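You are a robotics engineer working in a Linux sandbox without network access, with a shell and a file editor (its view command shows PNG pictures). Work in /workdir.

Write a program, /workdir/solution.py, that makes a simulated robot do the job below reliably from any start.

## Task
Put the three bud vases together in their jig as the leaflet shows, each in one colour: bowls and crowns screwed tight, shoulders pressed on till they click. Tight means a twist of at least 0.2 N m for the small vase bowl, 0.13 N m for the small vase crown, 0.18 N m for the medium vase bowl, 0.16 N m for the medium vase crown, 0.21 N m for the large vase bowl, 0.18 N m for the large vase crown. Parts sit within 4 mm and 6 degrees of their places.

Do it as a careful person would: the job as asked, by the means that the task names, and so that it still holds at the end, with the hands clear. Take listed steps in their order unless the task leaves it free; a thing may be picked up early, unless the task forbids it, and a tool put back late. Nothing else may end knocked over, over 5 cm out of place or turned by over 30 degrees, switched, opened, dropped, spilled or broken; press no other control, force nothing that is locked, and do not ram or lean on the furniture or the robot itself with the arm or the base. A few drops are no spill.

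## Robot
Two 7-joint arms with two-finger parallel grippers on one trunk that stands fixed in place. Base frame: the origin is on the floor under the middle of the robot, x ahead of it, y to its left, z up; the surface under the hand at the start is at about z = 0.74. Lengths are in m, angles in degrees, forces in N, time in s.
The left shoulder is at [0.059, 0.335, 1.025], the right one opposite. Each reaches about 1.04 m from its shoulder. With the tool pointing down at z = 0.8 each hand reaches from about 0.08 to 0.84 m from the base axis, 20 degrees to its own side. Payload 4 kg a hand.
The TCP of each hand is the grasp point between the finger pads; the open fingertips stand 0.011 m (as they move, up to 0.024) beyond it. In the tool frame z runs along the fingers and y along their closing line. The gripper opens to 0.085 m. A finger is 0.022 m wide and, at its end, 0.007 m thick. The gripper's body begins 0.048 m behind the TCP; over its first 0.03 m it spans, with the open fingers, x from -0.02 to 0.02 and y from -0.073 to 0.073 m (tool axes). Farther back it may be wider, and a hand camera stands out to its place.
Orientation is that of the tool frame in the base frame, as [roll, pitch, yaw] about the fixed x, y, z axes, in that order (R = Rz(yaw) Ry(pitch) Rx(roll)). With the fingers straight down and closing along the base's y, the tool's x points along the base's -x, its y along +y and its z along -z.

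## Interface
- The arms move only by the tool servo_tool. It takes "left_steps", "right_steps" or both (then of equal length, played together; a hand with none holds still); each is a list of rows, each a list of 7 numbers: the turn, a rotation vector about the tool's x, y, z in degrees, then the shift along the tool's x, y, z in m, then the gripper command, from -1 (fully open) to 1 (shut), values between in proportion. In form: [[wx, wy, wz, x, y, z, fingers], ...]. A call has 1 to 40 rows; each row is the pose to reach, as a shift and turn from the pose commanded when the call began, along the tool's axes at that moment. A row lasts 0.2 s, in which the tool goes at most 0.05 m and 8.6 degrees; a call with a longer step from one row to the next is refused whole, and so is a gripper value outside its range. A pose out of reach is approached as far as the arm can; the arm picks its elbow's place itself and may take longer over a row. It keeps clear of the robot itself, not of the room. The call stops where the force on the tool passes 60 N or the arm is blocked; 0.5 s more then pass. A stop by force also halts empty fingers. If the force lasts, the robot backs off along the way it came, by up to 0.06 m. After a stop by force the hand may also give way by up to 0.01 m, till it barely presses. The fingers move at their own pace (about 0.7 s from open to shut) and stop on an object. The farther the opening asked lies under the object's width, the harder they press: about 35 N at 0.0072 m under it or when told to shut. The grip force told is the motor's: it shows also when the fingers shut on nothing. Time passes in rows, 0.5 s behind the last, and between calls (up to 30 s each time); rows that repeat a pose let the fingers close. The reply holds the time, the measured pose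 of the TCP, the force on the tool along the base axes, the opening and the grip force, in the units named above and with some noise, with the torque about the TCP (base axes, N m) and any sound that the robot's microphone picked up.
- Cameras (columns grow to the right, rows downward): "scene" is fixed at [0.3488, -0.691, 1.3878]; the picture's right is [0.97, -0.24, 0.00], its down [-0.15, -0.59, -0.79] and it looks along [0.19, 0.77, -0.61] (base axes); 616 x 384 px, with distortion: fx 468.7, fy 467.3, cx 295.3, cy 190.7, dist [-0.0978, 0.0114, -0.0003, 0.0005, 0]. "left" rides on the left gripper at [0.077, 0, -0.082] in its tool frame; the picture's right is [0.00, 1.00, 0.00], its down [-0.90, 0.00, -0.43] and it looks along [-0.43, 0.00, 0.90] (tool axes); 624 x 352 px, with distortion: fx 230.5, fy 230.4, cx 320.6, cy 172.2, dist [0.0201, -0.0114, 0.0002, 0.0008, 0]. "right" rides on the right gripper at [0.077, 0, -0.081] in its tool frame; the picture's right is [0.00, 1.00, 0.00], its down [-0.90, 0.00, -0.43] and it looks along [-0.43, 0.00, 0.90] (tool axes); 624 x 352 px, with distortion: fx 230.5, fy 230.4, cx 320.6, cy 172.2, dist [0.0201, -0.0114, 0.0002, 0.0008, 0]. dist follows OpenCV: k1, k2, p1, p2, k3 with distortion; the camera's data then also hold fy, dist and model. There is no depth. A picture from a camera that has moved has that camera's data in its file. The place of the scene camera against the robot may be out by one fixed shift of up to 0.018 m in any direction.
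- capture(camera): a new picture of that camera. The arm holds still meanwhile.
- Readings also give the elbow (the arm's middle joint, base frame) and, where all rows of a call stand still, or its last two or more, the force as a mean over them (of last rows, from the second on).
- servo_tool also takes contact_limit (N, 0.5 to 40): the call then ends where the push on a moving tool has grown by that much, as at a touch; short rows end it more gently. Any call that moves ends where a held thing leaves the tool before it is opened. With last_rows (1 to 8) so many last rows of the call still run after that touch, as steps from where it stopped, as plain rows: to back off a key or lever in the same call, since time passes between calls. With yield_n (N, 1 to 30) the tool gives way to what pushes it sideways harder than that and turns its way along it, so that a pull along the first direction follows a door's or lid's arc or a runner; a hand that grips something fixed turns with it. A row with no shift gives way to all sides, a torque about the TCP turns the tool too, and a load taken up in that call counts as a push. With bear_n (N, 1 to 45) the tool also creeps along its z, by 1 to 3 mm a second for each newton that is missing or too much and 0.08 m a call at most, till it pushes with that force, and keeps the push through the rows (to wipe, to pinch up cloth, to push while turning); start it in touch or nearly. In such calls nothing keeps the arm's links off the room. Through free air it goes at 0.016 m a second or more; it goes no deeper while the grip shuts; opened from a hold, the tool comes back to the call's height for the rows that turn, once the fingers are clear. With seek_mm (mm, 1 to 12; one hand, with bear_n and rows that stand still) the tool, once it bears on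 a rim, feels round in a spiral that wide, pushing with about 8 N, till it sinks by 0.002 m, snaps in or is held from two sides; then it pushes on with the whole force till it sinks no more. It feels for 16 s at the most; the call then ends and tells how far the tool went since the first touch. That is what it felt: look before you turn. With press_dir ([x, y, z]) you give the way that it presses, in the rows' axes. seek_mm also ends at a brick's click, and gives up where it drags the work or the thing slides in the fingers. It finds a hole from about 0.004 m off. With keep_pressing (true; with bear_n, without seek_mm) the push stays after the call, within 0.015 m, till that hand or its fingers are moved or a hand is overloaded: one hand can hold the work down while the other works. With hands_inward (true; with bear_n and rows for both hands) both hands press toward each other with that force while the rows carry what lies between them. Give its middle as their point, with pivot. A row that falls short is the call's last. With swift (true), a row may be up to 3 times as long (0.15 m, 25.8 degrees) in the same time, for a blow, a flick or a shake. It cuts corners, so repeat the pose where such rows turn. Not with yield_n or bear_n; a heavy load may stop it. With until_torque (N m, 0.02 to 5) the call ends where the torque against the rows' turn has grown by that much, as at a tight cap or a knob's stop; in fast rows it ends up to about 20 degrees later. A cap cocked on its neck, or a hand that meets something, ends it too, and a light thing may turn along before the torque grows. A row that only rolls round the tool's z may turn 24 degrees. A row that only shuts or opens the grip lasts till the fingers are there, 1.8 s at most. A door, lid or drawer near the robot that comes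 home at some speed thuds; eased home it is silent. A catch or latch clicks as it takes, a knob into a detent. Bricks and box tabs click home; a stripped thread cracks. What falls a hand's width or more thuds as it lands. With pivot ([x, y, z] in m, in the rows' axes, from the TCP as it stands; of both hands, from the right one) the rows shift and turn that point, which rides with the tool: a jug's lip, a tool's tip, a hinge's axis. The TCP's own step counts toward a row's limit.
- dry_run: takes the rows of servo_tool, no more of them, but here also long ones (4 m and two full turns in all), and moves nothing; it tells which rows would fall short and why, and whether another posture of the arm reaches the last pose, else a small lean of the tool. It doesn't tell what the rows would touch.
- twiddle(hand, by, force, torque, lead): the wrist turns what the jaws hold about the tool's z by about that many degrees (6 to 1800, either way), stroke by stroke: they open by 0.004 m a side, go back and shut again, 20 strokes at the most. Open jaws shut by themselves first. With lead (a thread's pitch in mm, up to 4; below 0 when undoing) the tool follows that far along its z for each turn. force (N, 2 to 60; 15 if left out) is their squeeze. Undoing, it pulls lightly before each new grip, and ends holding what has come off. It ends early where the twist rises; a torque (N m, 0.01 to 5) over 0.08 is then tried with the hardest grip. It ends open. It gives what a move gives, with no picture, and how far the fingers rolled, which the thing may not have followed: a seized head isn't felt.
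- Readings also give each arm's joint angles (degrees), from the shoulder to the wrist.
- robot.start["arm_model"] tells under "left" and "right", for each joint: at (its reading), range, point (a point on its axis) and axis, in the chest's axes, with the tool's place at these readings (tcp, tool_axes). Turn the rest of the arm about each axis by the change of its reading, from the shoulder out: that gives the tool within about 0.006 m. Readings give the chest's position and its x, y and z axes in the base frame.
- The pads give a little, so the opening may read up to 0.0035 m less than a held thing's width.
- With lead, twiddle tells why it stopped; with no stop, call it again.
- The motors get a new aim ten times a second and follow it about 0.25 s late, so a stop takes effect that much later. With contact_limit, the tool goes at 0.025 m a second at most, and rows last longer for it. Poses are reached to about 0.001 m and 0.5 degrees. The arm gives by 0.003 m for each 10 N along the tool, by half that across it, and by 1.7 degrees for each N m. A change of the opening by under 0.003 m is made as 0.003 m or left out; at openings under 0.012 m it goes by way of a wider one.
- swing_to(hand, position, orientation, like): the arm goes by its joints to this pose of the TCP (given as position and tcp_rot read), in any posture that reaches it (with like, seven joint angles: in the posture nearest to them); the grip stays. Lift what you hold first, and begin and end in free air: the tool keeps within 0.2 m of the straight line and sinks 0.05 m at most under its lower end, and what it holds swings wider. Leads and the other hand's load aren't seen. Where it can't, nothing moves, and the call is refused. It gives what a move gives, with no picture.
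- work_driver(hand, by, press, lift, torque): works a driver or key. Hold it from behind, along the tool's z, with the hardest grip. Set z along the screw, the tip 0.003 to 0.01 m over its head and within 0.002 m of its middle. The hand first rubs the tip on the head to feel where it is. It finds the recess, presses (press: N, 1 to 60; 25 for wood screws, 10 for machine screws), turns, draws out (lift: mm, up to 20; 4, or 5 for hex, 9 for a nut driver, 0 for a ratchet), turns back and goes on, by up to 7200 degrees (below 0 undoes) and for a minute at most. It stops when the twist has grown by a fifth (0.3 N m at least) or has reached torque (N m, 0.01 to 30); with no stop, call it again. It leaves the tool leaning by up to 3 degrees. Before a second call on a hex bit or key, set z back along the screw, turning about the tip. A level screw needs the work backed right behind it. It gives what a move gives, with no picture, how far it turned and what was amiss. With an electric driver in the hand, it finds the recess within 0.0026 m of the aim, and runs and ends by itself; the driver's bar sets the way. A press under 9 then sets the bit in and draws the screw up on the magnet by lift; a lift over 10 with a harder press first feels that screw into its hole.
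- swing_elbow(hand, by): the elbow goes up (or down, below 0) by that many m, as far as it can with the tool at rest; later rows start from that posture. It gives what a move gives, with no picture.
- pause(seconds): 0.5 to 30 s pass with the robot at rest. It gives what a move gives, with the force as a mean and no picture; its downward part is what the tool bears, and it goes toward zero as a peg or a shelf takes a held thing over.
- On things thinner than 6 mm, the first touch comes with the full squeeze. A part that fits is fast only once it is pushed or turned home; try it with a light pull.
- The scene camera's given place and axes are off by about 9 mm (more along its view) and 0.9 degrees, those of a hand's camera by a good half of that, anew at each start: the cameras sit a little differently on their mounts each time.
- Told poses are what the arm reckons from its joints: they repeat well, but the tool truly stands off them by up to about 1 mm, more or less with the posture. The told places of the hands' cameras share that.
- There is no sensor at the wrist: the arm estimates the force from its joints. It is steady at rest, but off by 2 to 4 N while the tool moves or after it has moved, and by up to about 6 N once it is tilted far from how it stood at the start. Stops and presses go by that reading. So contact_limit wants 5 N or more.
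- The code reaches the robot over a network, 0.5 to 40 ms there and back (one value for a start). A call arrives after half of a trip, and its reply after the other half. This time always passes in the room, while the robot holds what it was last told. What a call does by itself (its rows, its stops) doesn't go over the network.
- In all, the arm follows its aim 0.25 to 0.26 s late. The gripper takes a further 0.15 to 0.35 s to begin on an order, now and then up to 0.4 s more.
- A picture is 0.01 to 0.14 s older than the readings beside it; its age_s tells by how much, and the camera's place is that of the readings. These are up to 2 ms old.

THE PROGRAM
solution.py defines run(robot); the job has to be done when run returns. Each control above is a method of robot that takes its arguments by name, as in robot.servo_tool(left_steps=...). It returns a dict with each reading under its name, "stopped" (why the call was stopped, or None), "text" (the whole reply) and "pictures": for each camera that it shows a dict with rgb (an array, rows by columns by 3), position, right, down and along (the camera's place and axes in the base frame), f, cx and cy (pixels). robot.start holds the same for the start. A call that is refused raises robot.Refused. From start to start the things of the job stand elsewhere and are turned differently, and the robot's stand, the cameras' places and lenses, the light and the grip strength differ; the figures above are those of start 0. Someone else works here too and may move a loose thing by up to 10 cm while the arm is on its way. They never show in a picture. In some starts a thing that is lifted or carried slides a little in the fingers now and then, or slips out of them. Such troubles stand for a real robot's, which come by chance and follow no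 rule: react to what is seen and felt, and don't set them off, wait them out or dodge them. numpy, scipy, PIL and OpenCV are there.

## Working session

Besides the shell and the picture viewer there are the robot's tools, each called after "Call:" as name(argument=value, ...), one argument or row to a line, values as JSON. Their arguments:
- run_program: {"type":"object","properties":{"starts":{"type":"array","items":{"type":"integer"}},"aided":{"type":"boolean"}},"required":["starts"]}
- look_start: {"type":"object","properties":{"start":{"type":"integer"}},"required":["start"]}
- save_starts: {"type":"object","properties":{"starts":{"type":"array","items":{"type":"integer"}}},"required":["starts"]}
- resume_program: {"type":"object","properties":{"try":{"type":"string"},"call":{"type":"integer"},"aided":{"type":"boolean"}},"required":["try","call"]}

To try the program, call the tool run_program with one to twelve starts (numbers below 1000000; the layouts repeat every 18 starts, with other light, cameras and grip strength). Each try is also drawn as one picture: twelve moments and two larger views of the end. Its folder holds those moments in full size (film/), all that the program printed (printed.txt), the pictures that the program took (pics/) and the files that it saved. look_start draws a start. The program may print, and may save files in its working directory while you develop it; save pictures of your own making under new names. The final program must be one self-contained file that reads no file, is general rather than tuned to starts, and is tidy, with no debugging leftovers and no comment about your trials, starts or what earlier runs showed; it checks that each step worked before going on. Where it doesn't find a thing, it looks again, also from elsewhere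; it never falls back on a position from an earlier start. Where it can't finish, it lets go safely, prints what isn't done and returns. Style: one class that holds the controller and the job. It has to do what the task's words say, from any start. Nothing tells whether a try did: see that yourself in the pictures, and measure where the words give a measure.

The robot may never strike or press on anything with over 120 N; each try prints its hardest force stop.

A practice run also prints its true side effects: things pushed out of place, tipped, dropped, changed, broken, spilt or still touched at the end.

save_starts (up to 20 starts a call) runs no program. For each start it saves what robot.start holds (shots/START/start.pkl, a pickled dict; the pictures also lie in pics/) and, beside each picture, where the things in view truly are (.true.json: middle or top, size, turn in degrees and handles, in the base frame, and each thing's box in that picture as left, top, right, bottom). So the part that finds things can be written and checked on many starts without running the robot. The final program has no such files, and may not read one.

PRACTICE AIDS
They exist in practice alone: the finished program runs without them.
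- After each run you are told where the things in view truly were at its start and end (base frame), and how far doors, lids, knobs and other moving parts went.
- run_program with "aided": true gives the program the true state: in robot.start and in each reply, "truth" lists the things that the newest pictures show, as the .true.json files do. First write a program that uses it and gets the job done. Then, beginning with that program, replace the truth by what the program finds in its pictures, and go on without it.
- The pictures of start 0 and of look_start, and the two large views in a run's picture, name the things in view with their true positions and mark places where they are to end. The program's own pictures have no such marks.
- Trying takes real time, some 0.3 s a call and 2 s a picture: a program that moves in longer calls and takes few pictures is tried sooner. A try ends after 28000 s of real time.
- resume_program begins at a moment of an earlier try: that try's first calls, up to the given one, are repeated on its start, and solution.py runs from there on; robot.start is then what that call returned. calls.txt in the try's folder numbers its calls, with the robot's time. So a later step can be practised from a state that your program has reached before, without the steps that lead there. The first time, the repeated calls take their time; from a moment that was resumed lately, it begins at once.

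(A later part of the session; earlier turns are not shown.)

```bash
cd /workdir && cat src/e_find.py src/i_job.py
```

```text
    # ------------------------------------------------------------------ finding parts

    def nearest(self, views, point, count=4):
        """The closest views that show a point."""
        views = [view for view in views if (point - view.camera[:3, 3]) @ view.camera[:3, 2] > 0.05
                 and sample(np.uint8(view.clear), self.project(view, point[None, None])).all()]
        return sorted(views, key=lambda view: np.linalg.norm(view.camera[:3, 3] - point))[:count]

    def refit(self, part, pose, views, blurs=(2.5, 0.8)):
        """Slide and turn a resting part to where the views show it; returns its pose and the likeness."""
        turns = part.kind == "foot" or 5 < tilt_of(pose) < 175
        motion, likeness = self.fit([(part, pose)], views, [10, 10, 0, 0, 0, 20 * turns], self.known(part), blurs=blurs)
        return motion @ pose, likeness

    def strays(self, views):
        """The middles of the lumps of brass that the views agree on and that no known part explains."""
        centre = self.jig["left"][:3, 3]
        points = centre + np.r_[box_points([[-0.34, -0.62, 0.006], [0.5, 0.62, 0.012]], 0.006),
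                                box_points([[-0.34, -0.62, 0.02], [0.5, 0.62, 0.032]], 0.006),
                                box_points([[-0.05, -0.15, 0.04], [0.05, 0.15, 0.2]], 0.006)]
        votes = np.zeros(len(points))
        for view in views:
            box = (0, 0, *view.body.shape[::-1])
            placed = [(part, part.pose) for part in self.known()
                      if (part.pose[:3, 3] - view.camera[:3, 3]) @ view.camera[:3, 2] > 0.05]
            clear = view.clear & ~self.dots(view) & (cv2.dilate(self.draw(view, placed, box, 1)[..., 0], disc(3)) == 0)
            verdict = np.pad(clear * np.where(cv2.dilate(view.body, disc(1)) > 0.4, 1, -99), 1)
            column, row = np.int32(np.clip(self.project(view, points) + 1.5, 0, np.add(box[2:], 1))).T
            depth = (points - view.camera[:3, 3]) @ view.camera[:3, 2]
            votes += verdict[row, column] * ((depth > 0.05) & (depth < 0.6))
            points, votes = points[votes >= 0], votes[votes >= 0]
        beside = cv2.dilate(np.uint8(self.ground), disc(9))[cells(points)] > 0
        points, lumps = points[beside & (votes >= 2)], []
        density = np.zeros(MAP_SHAPE, np.float32)
        np.add.at(density, cells(points), 1)
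        density = cv2.GaussianBlur(density, (0, 0), 2)[cells(points)]
        while len(points) and density.max() > 0.2:
            distance = np.linalg.norm(points[:, :2] - points[density.argmax(), :2], axis=1)
            lumps.append(points[distance < 0.025].mean(0))
            points, density = points[distance > 0.032], density[distance > 0.032]
        inside = cv2.erode(np.uint8(self.ground), disc(3))
        return sorted(lumps, key=lambda lump: not inside[cells(lump)])

    def identify(self, lump, views, tumbled):
        """Which missing part, and in which pose, best explains a lump: (likeness, part, pose)."""
        def best(guesses):
            rated = [(self.fit([guess], views[:2], [0] * 6, self.known(), blurs=(1,))[1] or -9, *guess)
                     for guess in guesses]
            return [guess for _, *guess in sorted(rated, key=lambda entry: -entry[0])[:5]]

        views, results = self.nearest(views, lump), []
        for part, pose in best((part, frame([*lump[:2], TABLE], [0, 0, yaw])) for part in self.missing()
                               for yaw in ((0, 30) if part.kind == "foot" else (0,))):
            pose, likeness = self.refit(part, pose, views, (5, 2.5, 0.8))
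            results.append((likeness or 0, part, pose))
        if tumbled:
            turns = [(0, 0), (180, 0), *product((60, 90, 120), range(0, 360, 30))]
            for part, pose in best((part, frame(lump, [0, 0, yaw]) @ frame(turn=[0, tilt, 0])
                                    @ frame([0, 0, -part.height / 2])) for part in self.missing() for tilt, yaw in turns):
                loose = [15, 15, 15, 40, 40, 20 * (part.kind == "foot")]
                pose = self.fit([(part, pose)], views, loose, self.known(), pose, (6, 3, 1))[0] @ pose
                pose, likeness = self.refit(part, self.at_rest(part, pose), views, (0.8,))
                results.append(((likeness or 0) - 0.04, part, pose))
        return max(results, key=lambda result: result[0])

    @staticmethod
    def at_rest(part, pose):
        """A fitted pose, made true where the part evidently stands on an end or touches the table."""
        if part.kind == "stem" and tilt_of(pose) > 90:      # its two ends are alike
            pose = pose @ frame([0, 0, part.height], [180, 0, 0])
        centre, yaw, tilt = middle(part, pose), heading(pose[:3, 0]), tilt_of(pose)
        if tilt < 12 or tilt > 168:
            pose = frame(centre, [0, 0, yaw]) @ frame(turn=[180 * (tilt > 90), 0, 0]) @ frame([0, 0, -part.height / 2])
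        gap = min(apply(pose, part.skin)[:, 2].min(), pose[2, 3]) - TABLE
        return shifted(pose, [0, 0, -gap]) if gap < 0.005 else pose

    def seated(self, part, views):
        """Whether the views show a part on its seat, as the top of its vase; None if they do not show the place."""
        vase, seat = self.vase(part), self.seat(part)
        if not all(self.on_seat(below) for below in vase):
            return False
        placed = [(below, below.pose) for below in vase] + [(part, seat)]
        views, others = self.nearest(views, middle(part, seat)), self.known(part, *vase)
        windows = [w for w in (self.window(view, placed, others) for view in views) if w]
        if not windows:
            return None
        return bool(self.likeness(placed, windows) > max(self.likeness(placed[:-1], windows), 0.4))

    def recognise(self, views):
        """Check the loose parts against the views, and find the missing ones among the stray brass."""
        self.map_bench(views)
        for part in self.known():
            close = [view for view in self.nearest(views, middle(part, part.pose))
                     if np.linalg.norm(view.camera[:3, 3] - part.pose[:3, 3]) < 0.42]
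            if not self.on_seat(part) and len(close) >= 2:
                pose, likeness = self.refit(part, part.pose, close)
                if likeness is not None:
                    part.pose = pose if likeness > 0.6 else None
        for tumbled, least in ((False, 0.8), (False, 0.76), (True, 0.72), (True, 0.56)):
            for part in self.missing() if tumbled else []:
                if self.seated(part, views):
                    part.pose = self.seat(part)
            for lump in self.strays(views)[:4 + 3 * len(self.missing())] if self.missing() else []:
                if self.missing() and not self.taken(lump):
                    likeness, part, pose = self.identify(lump, views, tumbled)
                    if likeness > least and not self.taken(middle(part, pose)):
                        part.pose, part.turned, part.clicked = pose, 0, False
        self.map_bench([])
        tall = cv2.morphologyEx(np.uint8(~self.ground), cv2.MORPH_OPEN, np.ones((15, 15), np.uint8))
        tall[:cells(self.jig["left"][:3, 3])[0]] = 0
        self.backdrop = np.minimum(np.maximum.accumulate(tall, 0).cumsum(0) * CELL * LEAFLET_SLOPE, LEAFLET_TOP)
        self.backdrop[np.flatnonzero(self.ground.any(1))[-1]:] = 0.6

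    def taken(self, point):
        """Whether a point lies well within a known part."""
        return any(np.linalg.norm(point - middle(part, part.pose)) < 0.8 * part.radius + 0.008 for part in self.known())

    def missing(self):
        return [part for part in self.parts if part.pose is None and part not in self.abandoned]

    def lose(self, part, why="is to be looked for"):
        """Forget where a part is; returns the error that tells why."""
        self.trail, part.pose, part.joined = np.r_[part.pose[:2, 3], TABLE + 0.015], None, False
        return RuntimeError(f"the {part.name} {why}")

    def map_bench(self, views):
        """Learn how far the table's top goes, and where the wall is."""
        spots = np.dstack([*(np.indices(MAP_SHAPE) * CELL + MAP_CORNER[:, None, None]), np.full(MAP_SHAPE, TABLE)])
        for view in views:
            share, way = cv2.blur(np.float32(view.table), (7, 7)), spots - view.camera[:3, 3]
            vote = np.float32(share > 0.95) - (share < 0.6) * cv2.erode(np.uint8(view.clear & (view.body < 0.1)), disc(6))
            near = (way @ view.camera[:3, 2] > 0.1) & (np.linalg.norm(way, axis=2) < 0.6)
            self.bench += sample(vote, self.project(view, spots)) * near
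        self.bench[self.relief(0.012) > TABLE + MM] = 99
        ground = ndimage.binary_fill_holes(cv2.morphologyEx(np.uint8(self.bench > 0.5), cv2.MORPH_CLOSE, disc(5)))
        labels = ndimage.label(ground)[0]
        self.ground = labels == labels[cells(self.jig["left"][:3, 3])]
        rows = self.ground.sum(0)
        self.wall = max(self.wall, spots[0, rows > 0.4 * rows.max(), 1].max())

    def sweep(self, hand, turn=0):
        """Views of this hand's half of the bench."""
        views = []
        for x, y, pitch in ((-0.17, 0.1, 15), (-0.02, 0.12, 15), (0.13, 0.1, 40),
                            (0.13, 0.36, 40), (-0.02, 0.36, 15), (-0.17, 0.36, 15)):
            place = self.jig[hand][:3, 3] + [x, y * SIDE[hand], 0.2]
            place[1] = min(place[1], self.wall - 0.16)
            for lean in (pitch, pitch - 15):
                if self.travel(hand, self.within_reach(hand, tool_pose(place, turn * SIDE[hand], lean))):
                    views.append(self.look(hand))
                    self.map_bench(views[-1:])
                    break
        return views

    def inspect(self, point, distance):
        """Up to three views of a point, from different sides."""
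        hand = min(SIDE, key=lambda hand: self.stretch(hand, tool_pose(point, 0)) - 0.05 * (hand == self.busy))
        views, self.opening[hand] = [], OPEN
        for yaw, pitch in ((-115, -10), (0, -10), (115, -10), (0, 20), (-60, 30), (60, 30), (0, 50), (-30, 50), (30, 50)):
            pose = tool_pose(point, yaw + self.bearing(hand, point), pitch) @ frame([0, 0, -distance])
            pose = self.within_reach(hand, pose)
            sight = apply(np.linalg.inv(pose), point) - EYE
            if (len(views) < 3 and sight @ [-0.43, 0, 0.9] > 0.87 * np.linalg.norm(sight)
                    and self.rise(self.walled(self.relief(0.024), 4), apply(pose, gripper_points(OPEN))) < 0.1
                    and self.travel(hand, pose)):
                views.append(self.look(hand))
        return views

    def search(self, views=()):
        """Find the missing parts: in these views or about their last place, then all over the bench, twice."""
        for turn in (None, 0, 25):
            if not self.missing():
                return
            if turn is not None:
                views = self.sweep("left", turn) + self.sweep("right", turn)
            elif not views and self.trail is not None:
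                views = self.inspect(self.trail, 0.17)
            self.recognise(views)
            for lump in self.strays(views)[:3] if self.missing() else []:
                if self.missing():
                    self.recognise(self.inspect(lump, 0.12))

    def review(self):
        """Look the vases over from well above; the parts that are not seen in them are lost."""
        self.park()
        views = self.inspect(self.jig["left"][:3, 3] + [0, 0, 0.1], 0.2)
        for size in range(3):
            vase = [part for part in self.parts[size::3] if self.on_seat(part)]
            while vase and self.seated(vase[-1], views) is False:
                print(self.lose(vase.pop(), "is not seen in its vase"))

    def survey(self):
        """Calibrate both cameras, find the parts and map the bench."""
        self.find_jig()
        for hand in SIDE:
            self.unwind(hand)
            self.square_up(hand)
        self.busy, views = "right", []
        for hand in SIDE:
            own = self.calibrate(hand) + self.sweep(hand)
            self.solve_mount(hand, own)
            views += own
        self.bench[:] = 0
        self.search(views)

    # ------------------------------------------------------------------ the job

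    def rearrange(self, part):
        """Set a part down afresh so that it can be joined; where it is hemmed in, take a neighbour away."""
        plan = self.plan_moving(part, self.joiners(part))
        if not plan and self.busy:
            self.park()
            plan = self.plan_moving(part, self.joiners(part))
        place = middle(part, part.pose)
        crowd = sorted(self.known(part), key=lambda other: np.linalg.norm(middle(other, other.pose) - place))
        for other in crowd:
            if not plan and not self.on_seat(other) and np.linalg.norm(middle(other, other.pose) - place) < 0.14:
                part, plan = other, self.plan_moving(other, self.joiners(other), place)
        if not plan:
            self.recognise(self.inspect(place, 0.12))
            raise RuntimeError(f"the {part.name} cannot be taken")
        if self.pick(part, plan):
            self.put(part, plan)

    def advance(self, part):
        """Take the next step toward joining a part."""
        if tilt_of(part.pose) > 1:
            rough, part.pose = part.pose, None
            self.recognise(self.inspect(middle(part, rough), 0.1))
            part.pose = rough if part.pose is None else part.pose
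        plan = self.plan_joining(part)
        if not plan:
            self.rearrange(part)
        elif self.pick(part, plan):
            self.join(part, plan)

    def assemble(self):
        """Join the parts in the leaflet's order; a vase whose next part cannot be joined is left as it is."""
        attempts, sought = Counter(), self.missing()
        while due := [part for part in self.parts if not (part.joined or part in self.abandoned)]:
            if self.reading["time_s"] > PATIENCE:
                raise RuntimeError("the job takes too long")
            part = due[0]
            attempts[part.name] += 1
            try:
                self.let_go()
                if part.pose is None or self.missing() != sought:
                    self.search()
                    sought = self.missing()
                if part.pose is None:
                    attempts[part.name] += ATTEMPTS // 3
                    raise RuntimeError(f"the {part.name} is not found")
                if all(below.joined for below in self.vase(part)):
                    self.advance(part)
                if all(other.joined for other in self.parts):
                    self.review()
            except self.troubles as trouble:
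                print(f"setback: {trouble}")
            if attempts[part.name] >= ATTEMPTS and not part.joined:
                print(f"gave up on the {part.name}")
                self.abandoned += [other for other in due if other.size == part.size]

    def run(self):
        try:
            self.survey()
            self.assemble()
        except self.troubles as trouble:
            print(f"stopped: {trouble}")
        undone = [part.name for part in self.parts if not part.joined]
        for step in (self.let_go, self.park) if undone else ():
            with suppress(*self.troubles):
                step()
        print("not joined: " + ", ".join(undone) if undone else "all three vases are put together")


def run(robot):
    VaseAssembler(robot).run()
```

```bash
cd /workdir && cat src/f_plan.py src/g_handle.py src/h_join.py
```

```text
    # ------------------------------------------------------------------ planning

    def vase(self, part):
        """The parts that belong beneath this one, from the foot up."""
        return self.parts[part.size:3 * KINDS.index(part.kind):3]

    def seat(self, part, hand="left"):
        """The pose at which a part belongs."""
        height = sum(STEPS[below.kind][part.size] for below in self.vase(part)) * MM
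        return shifted(self.jig[hand] @ frame(self.dot(part.size) + [0, 0, height], [0, 0, 30]), self.play[part.size])

    def on_seat(self, part):
        return (part.pose is not None and part is not self.load and tilt_of(part.pose) < 1
                and abs(part.pose[:3, 3] - self.seat(part)[:3, 3]).max() < 0.004)

    def seated_tool(self, hand, part, held, yaw):
        """The tool's pose, at about this yaw, that brings a held part onto its seat."""
        seat, grip = self.seat(part, hand), np.linalg.inv(held)
        turn = wrap(yaw - yaw_of(seat @ grip))
        return seat @ frame(turn=[0, 0, 60 * round(turn / 60) if part.kind == "foot" else turn]) @ grip

    @staticmethod
    def lowest(pose, points):
        return apply(pose, points)[:, 2].min()

    def holds(self, part, yaw, pitch, turn, spin, snug):
        """The grips on a part with which it can be set down after pitching by turn, best first.

        The hand comes from the side given by yaw and pitch, spun about the part's axis.  A snug grip, for a
        part that is hemmed in, is shallow and opens the fingers less; it may pinch the part askew.
        """
        pads = [(GRIP_DEPTH[part.kind], 0), *product((8, 5, 3), (0, 4, -4, 7, -7))]
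        for heights, (depth, across) in product(GRIPS[part.kind], pads[-5:] if snug else pads):
            height = heights[part.size] * MM
            tool = spun(tool_pose(apply(part.pose, [0, 0, height]), yaw, pitch), part.pose, spin)
            breadth = 2 * abs(apply(np.linalg.inv(tool) @ part.pose, part.skin)[:, 1])
            askew = snug and abs(tool[:3, 1] @ part.pose[:3, 2]) > 0.05
            width = round(breadth[askew | (abs(part.skin[:, 2] - height) < 0.003)].max(), 3)
            tool = tool @ frame([across * MM, 0, depth * MM - tip_reach(width)])
            held, turned = np.linalg.inv(tool) @ part.pose, tool_pose([0, 0, 0], 0, pitch + turn)
            skin, boxes = apply(held, part.skin), np.sort(gripper_boxes(width + 0.002), 1)
            if (self.lowest(tool, gripper_points(width)) > TABLE + 0.002
                    and self.lowest(turned, gripper_points(width)) > self.lowest(turned, skin) - 0.003
                    and not ((skin > boxes[:, :1]) & (skin < boxes[:, 1:])).all(2).any()):
                inside = skin[skin[:, 2] < tip_reach(width) + 0.002]
                entering = inside[:, 1] + (tip_reach(width) - inside[:, 2]) * tool[2, 1] / tool[2, 2]
                passed = 2 * max(abs(inside[:, 1]).max(), abs(entering).max())
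                opening = round(np.clip(passed + (0.01 if snug else 0.016), 0.03, OPEN), 3)
                if opening > passed + 0.006:
                    yield SimpleNamespace(tool=tool, held=held, yaw=None, width=width, opening=opening)

    def grasps(self, part, options, tiers):
        """The grasps that the arms can make, best first, from options of (cost, hand, yaw, pitch, turn, spin)."""
        skip = [part] + (self.vase(part) if self.on_seat(part) else [])
        tiers = [(cost, self.walled(self.relief(margin, skip=skip), spare), snug) for cost, margin, spare, snug in tiers]
        tried = [old for old, place in part.tried if np.linalg.norm(place - part.pose[:3, 3]) < 0.01]
        queue, grips, seen = [], {}, set()
        for index, (cost, hand, yaw, pitch, _, spin) in enumerate(options):
            tool = spun(tool_pose(middle(part, part.pose), yaw, pitch), part.pose, spin)
            stretch, yaw = self.stretch(hand, shifted(tool, [0, 0, 0.09])), yaw_of(tool)
            repeats = sum((old[:3, :3] * tool[:3, :3]).sum() > 1 + 2 * np.cos(np.radians(25)) for old in tried)
            if stretch < 0.735 and abs(roll_of(tool)) < MOST_ROLL and PITCHES[0] - 1 < pitch_of(tool) < PITCHES[1] + 1:
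                cost += abs(wrap(yaw - self.bearing(hand, part.pose[:3, 3]))) / 150 + max(stretch - 0.67, 0) * 40
                cost += 0.3 * (hand != self.busy) + abs(roll_of(tool)) / 12 + 1.5 * repeats ** 2
                queue += [(cost + extra, index, relief, snug) for extra, relief, snug in tiers]
        for _, index, relief, snug in sorted(queue, key=lambda entry: entry[0]):
            _, hand, *side = options[index]
            if (*side, snug) not in grips:
                grips[(*side, snug)] = list(islice(self.holds(part, *side, snug), 5 if snug else 1))
            grip = index not in seen and next((grip for grip in grips[(*side, snug)] if self.rise(
                relief, apply(grip.tool, gripper_points(grip.opening))) <= 0), None)
            if grip:
                seen.add(index)
                angles = self.rehearse(hand, self.tool(hand), self.angles(hand), [grip.tool], grip.opening)
                if angles is not None:
                    yield SimpleNamespace(**vars(grip), hand=hand, pitch=side[1] + side[2], angles=angles)

    def rehearse(self, hand, start, angles, goals, width, load=None):
        """The joint angles after a route to the first goal and straight moves through them all, or None."""
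        route = self.route(hand, start, angles, goals[0], width, load, 1)
        return route and self.follow(hand, self.between(hand, [route[0][-1], *goals]), route[1], 1)

    def joiners(self, part):
        """The hands that reach a part's seat well."""
        above = tool_pose(self.seat(part)[:3, 3] + [0, 0, 0.09], 0)
        stretches = {hand: self.stretch(hand, above) for hand in SIDE}
        return [hand for hand in SIDE if stretches[hand] <= max(0.7, min(stretches.values()))]

    def headroom(self, part):
        """How far what a part goes onto stands up above its seat."""
        below = self.vase(part)
        tops = [self.seat(other)[2, 3] + other.height for other in below] + [TABLE + JIG_TOP]
        return max(tops) - self.seat(part)[2, 3]

    def plan_joining(self, part):
        """A way to take an upright part from straight above and bring it to its seat, or None."""
        if tilt_of(part.pose) > 1:
            return None
        options = [(0, hand, yaw + self.bearing(hand, part.pose[:3, 3]), 0, 0, 0) for hand in self.joiners(part)
                   for yaw in range(-30 if self.on_seat(part) else -140, 141, 10)]
        reliefs = [self.walled(self.relief(margin, skip=[part, *self.vase(part)]), 4) for margin in (0.012, 0.004)]
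        twist = START_TURN * (part.kind in TIGHT)
        for plan in islice(self.grasps(part, options, CLEARANCES[:-1]), 12):
            if self.on_seat(part):
                return plan
            for relief, plan.yaw in product(reliefs, sorted(range(-90, 91, 15), key=abs)):
                goal = self.seated_tool(plan.hand, part, plan.held, plan.yaw)
                above = shifted(goal, [0, 0, self.headroom(part) + 0.016])
                goals = [above @ frame(ASIDE), above, goal, goal @ frame(turn=[0, 0, twist])]
                if (abs(wrap(yaw_of(goal) - self.bearing(plan.hand, goal[:3, 3])) - twist) < 150
                        and self.rise(relief, apply(goal, gripper_points(plan.opening))) <= 0
                        and self.rehearse(plan.hand, plan.tool, plan.angles, goals, plan.width,
                                          (part, plan.held)) is not None):
                    return plan
        return None

    def spots(self, part, hands, avoid=None):
        """Free places on the table for a part, first those close by where one of these hands takes it with ease."""
        free = cv2.erode(np.uint8(self.ground), disc(15)) & (self.walled(self.relief(0, skip=[part]), 8) <= TABLE)
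        centre = self.jig["left"][:3, 3]
        spots = centre + box_points([[-0.2, -0.46, 0], [0.36, 0.46, 0]], 0.02)
        room = ndimage.distance_transform_edt(free)[cells(spots)] * CELL - part.radius

        def distance(point):
            return np.linalg.norm((spots - point)[:, :2], axis=1)

        awkward = np.min([np.maximum(abs(distance(self.shoulder[hand]) - 0.5) - 0.12, 0)
                          + np.maximum(0.3 - distance(self.rest_pose(OTHER[hand])[:3, 3]), 0) for hand in hands], 0)
        awkward += np.maximum(spots[:, 1] + 0.25 - self.wall, 0)
        awkward += 0 if avoid is None else np.maximum(0.18 - distance(avoid), 0)
        cost = distance(part.pose[:3, 3]) + 20 * awkward + 8 * np.maximum(0.05 - room, 0)
        return [spots[i] for i in np.argsort(cost) if room[i] > 0.015 and awkward[i] < 0.03]

    def plan_putting(self, part, plan, spots):
        """Add to a plan the tool's pose that sets the held part down at one of these spots; returns whether it can.

        A part that will not stand yet is laid to point aslant from the shoulder, which suits the next grip.
        """
        hand, relief = plan.hand, self.walled(self.relief(0.012, skip=[part]), 5)
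        skin, points = apply(plan.held, part.skin), gripper_points(plan.opening)
        level = tool_pose([0, 0, 0], 0, plan.pitch) @ plan.held
        lean = heading(level[:3, 2])
        yaws = sorted(range(-120, 121, 20), key=abs)
        if tilt_of(level) > STEADY[part.kind]:
            yaws = sorted(yaws, key=lambda yaw: abs(abs(wrap(yaw + lean)) - 45))[:6]

        def goals(spot):
            for yaw in yaws:
                goal = tool_pose([0, 0, 0], yaw + self.bearing(hand, spot), plan.pitch)
                bottom = min(self.lowest(goal, skin), self.lowest(goal, gripper_points(plan.width)) - 0.002)
                goal = shifted(goal, spot - [*middle(part, goal @ plan.held)[:2], bottom])
                if (0.38 < self.stretch(hand, shifted(goal, [0, 0, 0.09])) < 0.69
                        and self.rise(relief, apply(goal, points)) <= 0):
                    yield goal

        resting, failed = self.rest_pose(OTHER[hand])[:3, 3], []
        for spot in spots:
            if np.linalg.norm((spot - resting)[:2]) > 0.24 and all(np.linalg.norm(spot - old) > 0.06 for old in failed):
                for plan.goal in islice(goals(spot), 3):
                    if self.rehearse(hand, plan.tool, plan.angles, [plan.goal], plan.width, (part, plan.held)) is not None:
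                        return True
                    failed.append(spot)
                if len(failed) > 14:
                    break
        return False

    def plan_moving(self, part, hands, avoid=None):
        """A way to set a part down, as upright as can be, where one of these hands takes it with ease; or None."""
        tilt, lean, options = tilt_of(part.pose), heading(part.pose[:3, 2]), []
        for hand in SIDE:
            around = self.bearing(hand, part.pose[:3, 3]) + np.arange(-140, 141, 10)
            if 1 < tilt < 179:
                sides = [(lean + 90 - 90 * sign, sign, spin) for sign in (1, -1) for spin in range(-45, 46, 15)]
                options += [(20, hand, yaw, pitch, 0, 0) for yaw in around for pitch in (0, -15, 20)]
            else:
                sides = product(around, (1, -1, 0) if tilt > 90 else (0,), (0,))
            for (yaw, sign, spin), pitch in product(sides, range(PITCHES[0], PITCHES[1] + 1, 5)):
                room = abs(PITCHES[sign > 0] - pitch) * abs(sign)
                for turn in {min(tilt, room), min(max(tilt - 15, 0), room), 0}:
                    left, cost = tilt - turn, (abs(pitch) + abs(pitch + sign * turn)) / 25
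                    if left <= STEADY[part.kind]:
                        options.append((cost + (left / 15) ** 2, hand, yaw, pitch, sign * turn, spin))
                    elif tilt > 150 and left <= 110:
                        options.append((cost + abs(left - 85) / 5, hand, yaw, pitch, sign * turn, spin))
                    elif not turn and pitch % 10 == 0:
                        options.append((cost + 12, hand, yaw, pitch, 0, spin))
        spots = self.spots(part, hands, avoid)
        plans = islice(self.grasps(part, options, CLEARANCES), 60)
        return next((plan for plan in plans if self.plan_putting(part, plan, spots)), None)

    # ------------------------------------------------------------------ taking and setting down

    def confirm(self, part, view):
        """Measure a part's place from close by; returns how far that is from where it was thought to be.

        A view in which it is hidden or unclear changes nothing.
        """
        before = middle(part, part.pose)
        pose, likeness = (None, None) if self.on_seat(part) else self.refit(part, part.pose, [view])
        if likeness is not None and likeness < 0.25:
            raise self.lose(part, "is not where it was")
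        if likeness is not None and likeness > 0.6:
            part.pose = pose
        return middle(part, part.pose) - before

    def pick(self, part, plan):
        """Take a part as planned; returns False if it has moved so far that a new plan is due."""
        hand, tool = plan.hand, plan.tool
        self.opening[hand] = plan.opening
        part.tried.append((tool, part.pose[:3, 3]))
        if not self.travel(hand, tool):
            raise RuntimeError(f"there is no way to the {part.name}")
        shift = self.confirm(part, self.look(hand))
        if np.linalg.norm(shift) > 0.005:
            return False
        tool = shifted(tool, shift)
        self.move(hand, shifted(tool, [0, 0, self.tool(hand)[2, 3] - tool[2, 3]]))
        if self.lower(hand, tool, 9, 0.005):
            raise self.lose(part, "is not where it was, or something is in the way")
        shift = self.confirm(part, self.look(hand))
        if np.linalg.norm(shift) > 0.005:
            return False
        self.settle(hand, shifted(tool, shift))
        self.grip(hand, 0)
        if not -0.006 < self.width(hand) - plan.width < 0.004 or self.width(hand) < plan.width / 2:
            self.grip(hand, plan.opening)
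            raise self.lose(part, "is not between the fingers")
        self.confirm(part, self.look(hand))
        part.held, part.width, self.load = np.linalg.inv(self.tool(hand)) @ part.pose, plan.width, part
        return True

    def release(self, hand):
        part, self.load = self.load, None
        part.pose = self.tool(hand) @ part.held
        self.grip(hand, max(part.width + 0.016, 0.03))

    def put(self, part, plan):
        """Set the held part down on the table."""
        if not self.travel(plan.hand, plan.goal):
            raise RuntimeError(f"there is no way to set the {part.name} down")
        self.lower(plan.hand, shifted(plan.goal, [0, 0, -0.003]), 6, 0.002)
        self.release(plan.hand)
        part.pose = self.at_rest(part, part.pose)
        if tilt_of(part.pose) > 1:
            self.grip(plan.hand, OPEN)
            self.lose(part)

    def let_go(self):
        """After a setback: set down what is held, or open the empty fingers a little."""
        hand, part = self.busy, self.load
        if part:
            tool = self.tool(hand)
            part.pose, part.turned = tool @ part.held, 0
            plan = SimpleNamespace(hand=hand, tool=tool, angles=self.angles(hand), pitch=pitch_of(tool), held=part.held,
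                                   width=part.width, opening=round(min(part.width + 0.016, OPEN), 3))
            if self.plan_putting(part, plan, self.spots(part, [hand])):
                self.put(part, plan)
            else:
                self.lower(hand, shifted(tool, [0, 0, TABLE - self.lowest(part.pose, part.skin) - 0.003]), 6, 0.002)
                self.release(hand)
                self.lose(part)
        elif hand and not self.opening[hand]:
            self.grip(hand, self.width(hand) + 0.012)

    # ------------------------------------------------------------------ joining

    def measure(self, hand, vase, views):
        """Measure how a vase stands in its pocket; returns the likeness."""
        placed = [(part, self.seat(part, hand)) for part in vase]
        motion, likeness = self.fit(placed, views, [3, 3, 0, 0, 0, 0], self.known(*vase))
        if (likeness or 0) > 0.45:
            self.play[vase[0].size] += motion[:3, 3]
            for part in vase:
                part.pose = self.seat(part, hand)
        return likeness or 0

    def gap(self, hand, part):
        """How far, in mm, the held part is above where it comes to rest on its seat."""
        return (self.tool(hand) @ part.held - self.seat(part, hand))[2, 3] / MM - TRAVEL[part.kind][part.size]

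    def offer(self, part, plan):
        """Bring the held part over its seat and lower it until it rests there.

        Feeling round for the seat may rock a tall vase, so there a fresh grip is tried first.
        """
        hand, vase, headroom = plan.hand, self.vase(part), self.headroom(part)

        def over(height):
            return shifted(self.seated_tool(hand, part, part.held, plan.yaw), [0, 0, height])

        if not self.travel(hand, over(headroom + 0.016) @ frame(ASIDE)):
            raise RuntimeError(f"there is no way to the seat of the {part.name}")
        views = [self.look(hand)] if vase else []
        self.move(hand, over(headroom + 0.016), step=0.02)
        if vase and self.measure(hand, vase, views + [self.look(hand)]) <= 0.45:
            self.let_go()
            self.review()
            raise RuntimeError(f"the {SIZES[part.size]} vase does not look as it should")
        self.settle(hand, over(headroom + 0.004))
        self.lower(hand, over(-0.005), 6, 0.002)
        gap, part.offers = self.gap(hand, part), part.offers + 1
        if gap > SLACK[part.kind] and (len(vase) < 2 or part.offers % 2 == 0):
            self.servo(hand, [self.tool(hand)] * 4, bear_n=10, seek_mm=3)
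            gap = self.gap(hand, part) + 1      # the pads give by a millimetre under this push
        if not -4.5 < gap < SLACK[part.kind] or np.linalg.norm((self.tool(hand) - over(0))[:2, 3]) > 0.0045:
            raise RuntimeError(f"the {part.name} does not go into its place")

    def press(self, hand, part):
        """Push on a shoulder's neck with the shut fingers until it clicks."""
        touch = tool_pose(apply(part.pose, [0, 0, part.height + tip_reach(0)]), yaw_of(self.tool(hand)))
        self.settle(hand, shifted(touch, [0, 0, 0.008]))
        self.grip(hand, 0)
        met = self.lower(hand, shifted(touch, [0, 0, -0.008]), 6, 0.002)
        for force in (28, 36, 44):
            if met and not part.clicked:
                self.servo(hand, [self.tool(hand)] * 8, bear_n=force)
                part.clicked = bool(re.search("heard: .*(snap|click)", self.reading["text"]))
        self.move(hand, shifted(touch, [0, 0, 0.02]), step=0.01)
        if not part.clicked:
            raise self.lose(part, "does not click")

    def twiddle(self, hand, part, by):
        """Turn a part on its thread, stroke by stroke; returns the reply's text."""
        self.reading = self.robot.twiddle(hand=hand, by=by, lead=LEADS[part.size] * (1 if by > 0 else -1),
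                                          **({"torque": TIGHT[part.kind][part.size] + 0.17} if by > 0 else {"force": 40}))
        rolled = re.search(r"fingers rolled: (-?[\d.]+)", self.reading["text"])
        part.turned += np.copysign(float(rolled.group(1)), by) if rolled else 0
        return self.reading["text"]

    def screw(self, hand, part):
        """Start the held part on its thread, and turn it until it is tight after the thread's whole length."""
        start, seat = self.tool(hand), self.seat(part, hand)
        self.servo(hand, [spun(start, seat, -turn) for turn in np.linspace(0, START_TURN, 14)], bear_n=5)
        part.pose, part.turned, self.load = seat, part.turned + START_TURN, None
        self.opening[hand] = min(part.width + 0.016, OPEN)
        proper = next(self.holds(part, yaw_of(self.tool(hand)), 0, 0, 0, False)).tool
        proper = shifted(proper, [0, 0, TRAVEL[part.kind][part.size] * MM])
        if not self.near(hand, proper, 0.002, 2):
            self.grip(hand, self.opening[hand])
            self.settle(hand, proper)
        for _ in range(4):
            text = self.twiddle(hand, part, THREAD[part.kind] + 180)
            if re.search("(hold|on) nothing", text):
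                raise self.lose(part, "has left the fingers")
            if re.search("twist at the wrist rose|turns too hard", text):
                if part.turned > 0.7 * THREAD[part.kind]:
                    return self.grip(hand, self.opening[hand])
                break
        self.twiddle(hand, part, -THREAD[part.kind] - 360)
        self.grip(hand, 0)
        self.load = part
        raise RuntimeError(f"the {part.name} does not run on its thread")

    def join(self, part, plan):
        """Join the held part to its vase, and lift the hand off it."""
        hand = plan.hand
        if plan.yaw is not None:
            self.offer(part, plan)
        if part.kind in TIGHT:
            self.screw(hand, part)
        else:
            self.release(hand)
        part.pose = self.seat(part, hand)
        if part.kind == "shoulder":
            self.press(hand, part)
        part.joined = True
        print(f"joined the {part.name}")
        if self.travel(hand, self.tool(hand)):
            self.square_up(hand)
```

```bash
cd /workdir && cat devlog.py mkdev.py rp.py sheet.py; wc -l runs/024_start110/log.txt runs/024_start107/log.txt
```

```text
"""Development only: the assembler with a log that compares its beliefs with the truth (when aided)."""
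import time, traceback, numpy as np, dev
MAXT=2400
import os
TORTURE=os.path.exists("/workdir/TORTURE")
if TORTURE: MAXT=2900
class Cut(Exception): pass
def make(V):
    globals().update({k:v for k,v in vars(V).items() if not k.startswith('__')})
    def sh(p): return p.name.replace(' vase','')
    def r(x,n=1): return np.round(np.asarray(x,float),n).tolist()
    def extra(rep): return [l[:230].replace('(left hand)','').replace('(right hand)','').replace(': the force on the tool changed by as much as was asked',' touch').split('; the commanded')[0] for l in rep['text'].split('\n') if not l.startswith(('left_','right_','chest','time_s','left joints','right joints','stops so far','hardest'))]
    class L(V.VaseAssembler):
        def log(s,*a): print('%6.1f #%d'%(s.reading['time_s'],s.robot.n),*a,flush=True)
        def err(s,part,pose):
            t=s.robot.truth.get(part.name)
            if not t: return ''
            e='err%s tilt %s'%(r((middle(part,pose)-t['centre'])*1000),t.get('tilt'))
            if part.kind=='foot': e+=' dyaw %.1f'%((heading(pose[:3,0])-t['yaw']+30)%60-30)
            return e
        def fit(s,placed,*a,**k):
            s.last=super().fit(placed,*a,**k); return s.last
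        def recognise(s,views):
            t=time.time(); m=s.missing(); old=[p.pose for p in s.parts]; super().recognise(views)
            s.log('recognise',len(views),'views %.0fs'%(time.time()-t),'missing',[sh(p) for p in s.missing()],'moved',[sh(p) for p,o in zip(s.parts,old) if o is not None and p.pose is not None and np.linalg.norm(o[:3,3]-p.pose[:3,3])>.004])
            if len(m)<5:
                for p in m:
                    if p.pose is not None: s.log('   found',sh(p),r(p.pose[:3,3],3),'tilt %.0f'%tilt_of(p.pose),s.err(p,p.pose))
            else: s.log('   jig',r(s.jig['left'][:2,3],4),r(s.jig['right'][:2,3],4),'wall %.3f'%s.wall,'tilted',[sh(p) for p in s.known() if tilt_of(p.pose)>1])
        def confirm(s,part,view):
            s.last=(None,None)
            try: d=super().confirm(part,view)
            except RuntimeError: s.log('   confirm LOST',s.last[1]); raise
            s.log('   confirm %.2f'%(s.last[1] or 0),r(d[:2]*1000),s.err(part,part.pose),'w %.4f'%view.width); return d
        def pick(s,part,plan):
            s.log('PICK',sh(part),plan.hand,r(plan.tool[:3,3],3),'yaw %.0f roll %.0f pitch %.0f->%.0f'%(wrap(yaw_of(plan.tool)),roll_of(plan.tool),pitch_of(plan.tool),plan.pitch),'w',plan.width,'to',r(plan.goal[:2,3],2) if hasattr(plan,'goal') else 'seat')
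            return super().pick(part,plan)
        def measure(s,hand,vase,views):
            l=super().measure(hand,vase,views); s.log('   measure %.2f'%l,r(s.play[vase[0].size][:2]*1000),s.err(vase[-1],vase[-1].pose),'| held',s.err(s.load,s.tool(hand)@s.load.held)); return l
        def seated(s,part,views):
            s.ls=[]; t=super().seated(part,views)
            if s.ls: s.log('   seated',sh(part),t,r(s.ls,2))
            return t
        def likeness(s,*a):
            l=super().likeness(*a); s.ls=getattr(s,'ls',[])[-3:]+[l]; return l
        def plan_moving(s,part,*a):
            t=time.process_time(); p=super().plan_moving(part,*a); t=time.process_time()-t
            if t>2 or not p: s.log('   plan_moving',sh(part),bool(p),'%.1fs'%t)
            return p
        def servo(s,hand,poses,**o):
            part=s.load
            if TORTURE and part and not o and len(poses)>=6 and not getattr(part,'tested',0) and getattr(s,'offering',0):
                s.rng=getattr(s,'rng',None) or np.random.default_rng(int(s.robot.start['left_position'][0]*1e4))
                if not hasattr(part,'when'): part.when=0 if s.rng.random()>(.6 if part.kind in('foot','shoulder') else .4) else 1+(s.rng.random()<.4)
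                part.when-=1
                if part.when<=0: part.tested=1
                if part.when==0:
                    k=s.rng.integers(3,len(poses)-1); back=np.linalg.inv(s.tool(hand))
                    rows=[[*map(float,turn_of(back@p)),*map(float,(back@p)[:3,3]),1. if i<k-2 else max(-1.,1-2*(part.width+.012)/OPEN)] for i,p in enumerate(poses[:k+1])]
                    s.reading=s.robot.servo_tool(**{hand+'_steps':rows}); s.load=None; s.opening[hand]=min(OPEN,part.width+.012)
                    s.log('   DROP',sh(part),'row',k,'of',len(poses),'rel',r((s.tool(hand)@part.held)[:3,3]-s.jig[hand][:3,3],3),extra(s.reading))
                    part.pose=frame([*s.tool(hand)[:2,3],TABLE]); raise s.lose(part,'was dropped (test)')
            try: return super().servo(hand,poses,**o)
            finally:
                e=[x[:60] if 'as much as was asked' in x else x for x in extra(s.reading)]; near=part is not None and np.linalg.norm((s.tool(hand)@part.held-s.seat(part,hand))[:2,3])<.01
                if (o and (near or e)) or e or 'bear_n' in o: s.log('   servo',o,'gap %.1f'%(s.gap(hand,part)) if near else 'z %.4f'%s.tool(hand)[2,3],'F',s.reading[hand+'_force'],e)
                if hand=='left': s.tight=min(getattr(s,'tight',1),s.wall-s.reading['left_elbow'][1])
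        def offer(s,*a):
            s.offering=1
            try: return super().offer(*a)
            finally: s.offering=0
        def screw(s,hand,part):
            super().screw(hand,part)
            if 0 and (part.kind,part.size) in (('bowl',0),('crown',2)):
                o=s.opening[hand]; s.grip(hand,0); t=s.tool(hand); q=[s.reading[hand+'_torque'][2]]
                for i in range(1,7): s.servo(hand,[t@frame(turn=[0,0,-1.5*i])]*2); q.append(s.reading[hand+'_torque'][2])
                s.log('   UNDO torque',q); s.grip(hand,o); s.twiddle(hand,part,200); s.grip(hand,o)
        def twiddle(s,hand,part,by):
            t=super().twiddle(hand,part,by); s.log('   twiddle',by,extra(s.reading)); return t
        def sweep(s,*a):
            s.sweeps=getattr(s,'sweeps',0)+1
            if s.sweeps>8: raise Cut('too many sweeps')
            return super().sweep(*a)
        def advance(s,part):
            part.tries=getattr(part,'tries',0)+1
            if s.reading['time_s']>MAXT or part.tries>11: raise Cut('cut off')
            return super().advance(part)
        def square_up(s,hand):
            q=s.angles(hand); super().square_up(hand)
            if (q!=s.angles(hand)).any(): s.log('   square_up',hand,r(q,0),r(s.angles(hand),0),extra(s.reading))
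    return L
def main(robot,V):
    robot=dev.Recorder(robot); t=time.time(); A=make(V)(robot)
    try: A.run()
    except Cut as e: print('stopped: DEV',e)
    except Exception: traceback.print_exc(); print(traceback.format_exc())
    A.log('END real %.0fs cpu %.0fs elbow-wall %.3f'%(time.time()-t,time.process_time(),getattr(A,'tight',1)),{k:(v[0],round(v[1])) for k,v in robot.spent.items()})
"""solution.py = the program plus (dev only) a log that goes to log.txt"""
import sys
exec(open('build.py').read())
s=open('vase.py').read()
if 'final' not in sys.argv:
    s=s[:s.index('def run(robot):')]+'''def run(robot):
    import sys, contextlib; sys.path.insert(0, '/workdir'); import devlog
    with open('log.txt', 'w') as f, contextlib.redirect_stdout(f):
        devlog.main(robot, SimpleNamespace(**globals()))
    print(''.join(l for l in open('log.txt') if l.startswith(('stopped', 'not joined', 'all three')) or 'END' in l or 'Error' in l))
'''
open('solution.py','w').write(s)
"""replay a run offline; collects views. usage: from rp import *; A,views=replay(run, until_call)"""
import vase,dev,devlog,contextlib,io,sys
from vase import *
np.set_printoptions(precision=3,suppress=True,linewidth=170)
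def replay(run,until=10**9,quiet=True):
    R=dev.Replayer(run); R.calls=R.calls[:until+1]; L=devlog.make(vase); views={}
    class K(L):
        def look(s,h):
            v=super().look(h); views[R.n]=v; v.truth=dict(R.truth); return v
    A=K(R)
    try:
        with contextlib.redirect_stdout(io.StringIO() if quiet else sys.stdout): A.run()
    except dev.Diverged as e: print('diverged',e)
    return A,views
def tile(v,A=None,placed=None,crop=None,f=1.5):
    m=np.dstack([v.body]*3)*0.6; m=m*(1-v.bands.max(2,keepdims=True))+v.bands; m[~v.clear]*=.5; m[~v.clear]+=(0,.15,.15); m[v.table&(v.body<.1)&(v.free>0)]+=.12
    a=np.uint8(np.clip(v.rgb,0,255)); b=np.uint8(np.clip(m*255,0,255))
    if placed:
        d=A.draw(v,placed,(0,0,624,352),2)[...,0]>.5; e=d^(cv2.erode(np.uint8(d),disc(1))>0); b[e]=(255,0,255)
    if crop: a,b=[x[crop[1]:crop[3],crop[0]:crop[2]] for x in (a,b)]
    return cv2.resize(np.hstack([a,b])[...,::-1],None,fx=f,fy=f)
"""contact sheet: python3 sheet.py RUN OUT N1 N2 ... (call numbers; optional crop=x0,y0,x1,y1 cols=3 f=1)"""
import sys,glob,cv2,numpy as np
run,out=sys.argv[1:3]; o=dict(a.split('=') for a in sys.argv[3:] if '=' in a); ims=[]
caps=[int(l.split()[0]) for l in open(run+'/calls.txt') if 'capture' in l]; fs=sorted([f for f in glob.glob(run+'/pics/*.png') if '/000_' not in f],key=lambda f:int(f.split('/')[-1].split('_')[0])); print(len(caps),len(fs))
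for n in [a for a in sys.argv[3:] if '=' not in a]:
    for f in [fs[caps.index(int(n))]]:
        im=cv2.imread(f)
        if 'crop' in o: x0,y0,x1,y1=map(int,o['crop'].split(',')); im=im[y0:y1,x0:x1]
        k=float(o.get('f',1)); im=cv2.resize(im,None,fx=k,fy=k,interpolation=cv2.INTER_CUBIC); cv2.putText(im,n+' '+f.split('/')[-1][:-4],(4,14),0,.5,(0,255,255),1); ims.append(im)
c=int(o.get('cols',3)); ims+=[ims[0]*0]*(-len(ims)%c)
cv2.imwrite(out,np.vstack([np.hstack(ims[i:i+c]) for i in range(0,len(ims),c)]))
  123 runs/024_start110/log.txt
  118 runs/024_start107/log.txt
  241 total
```

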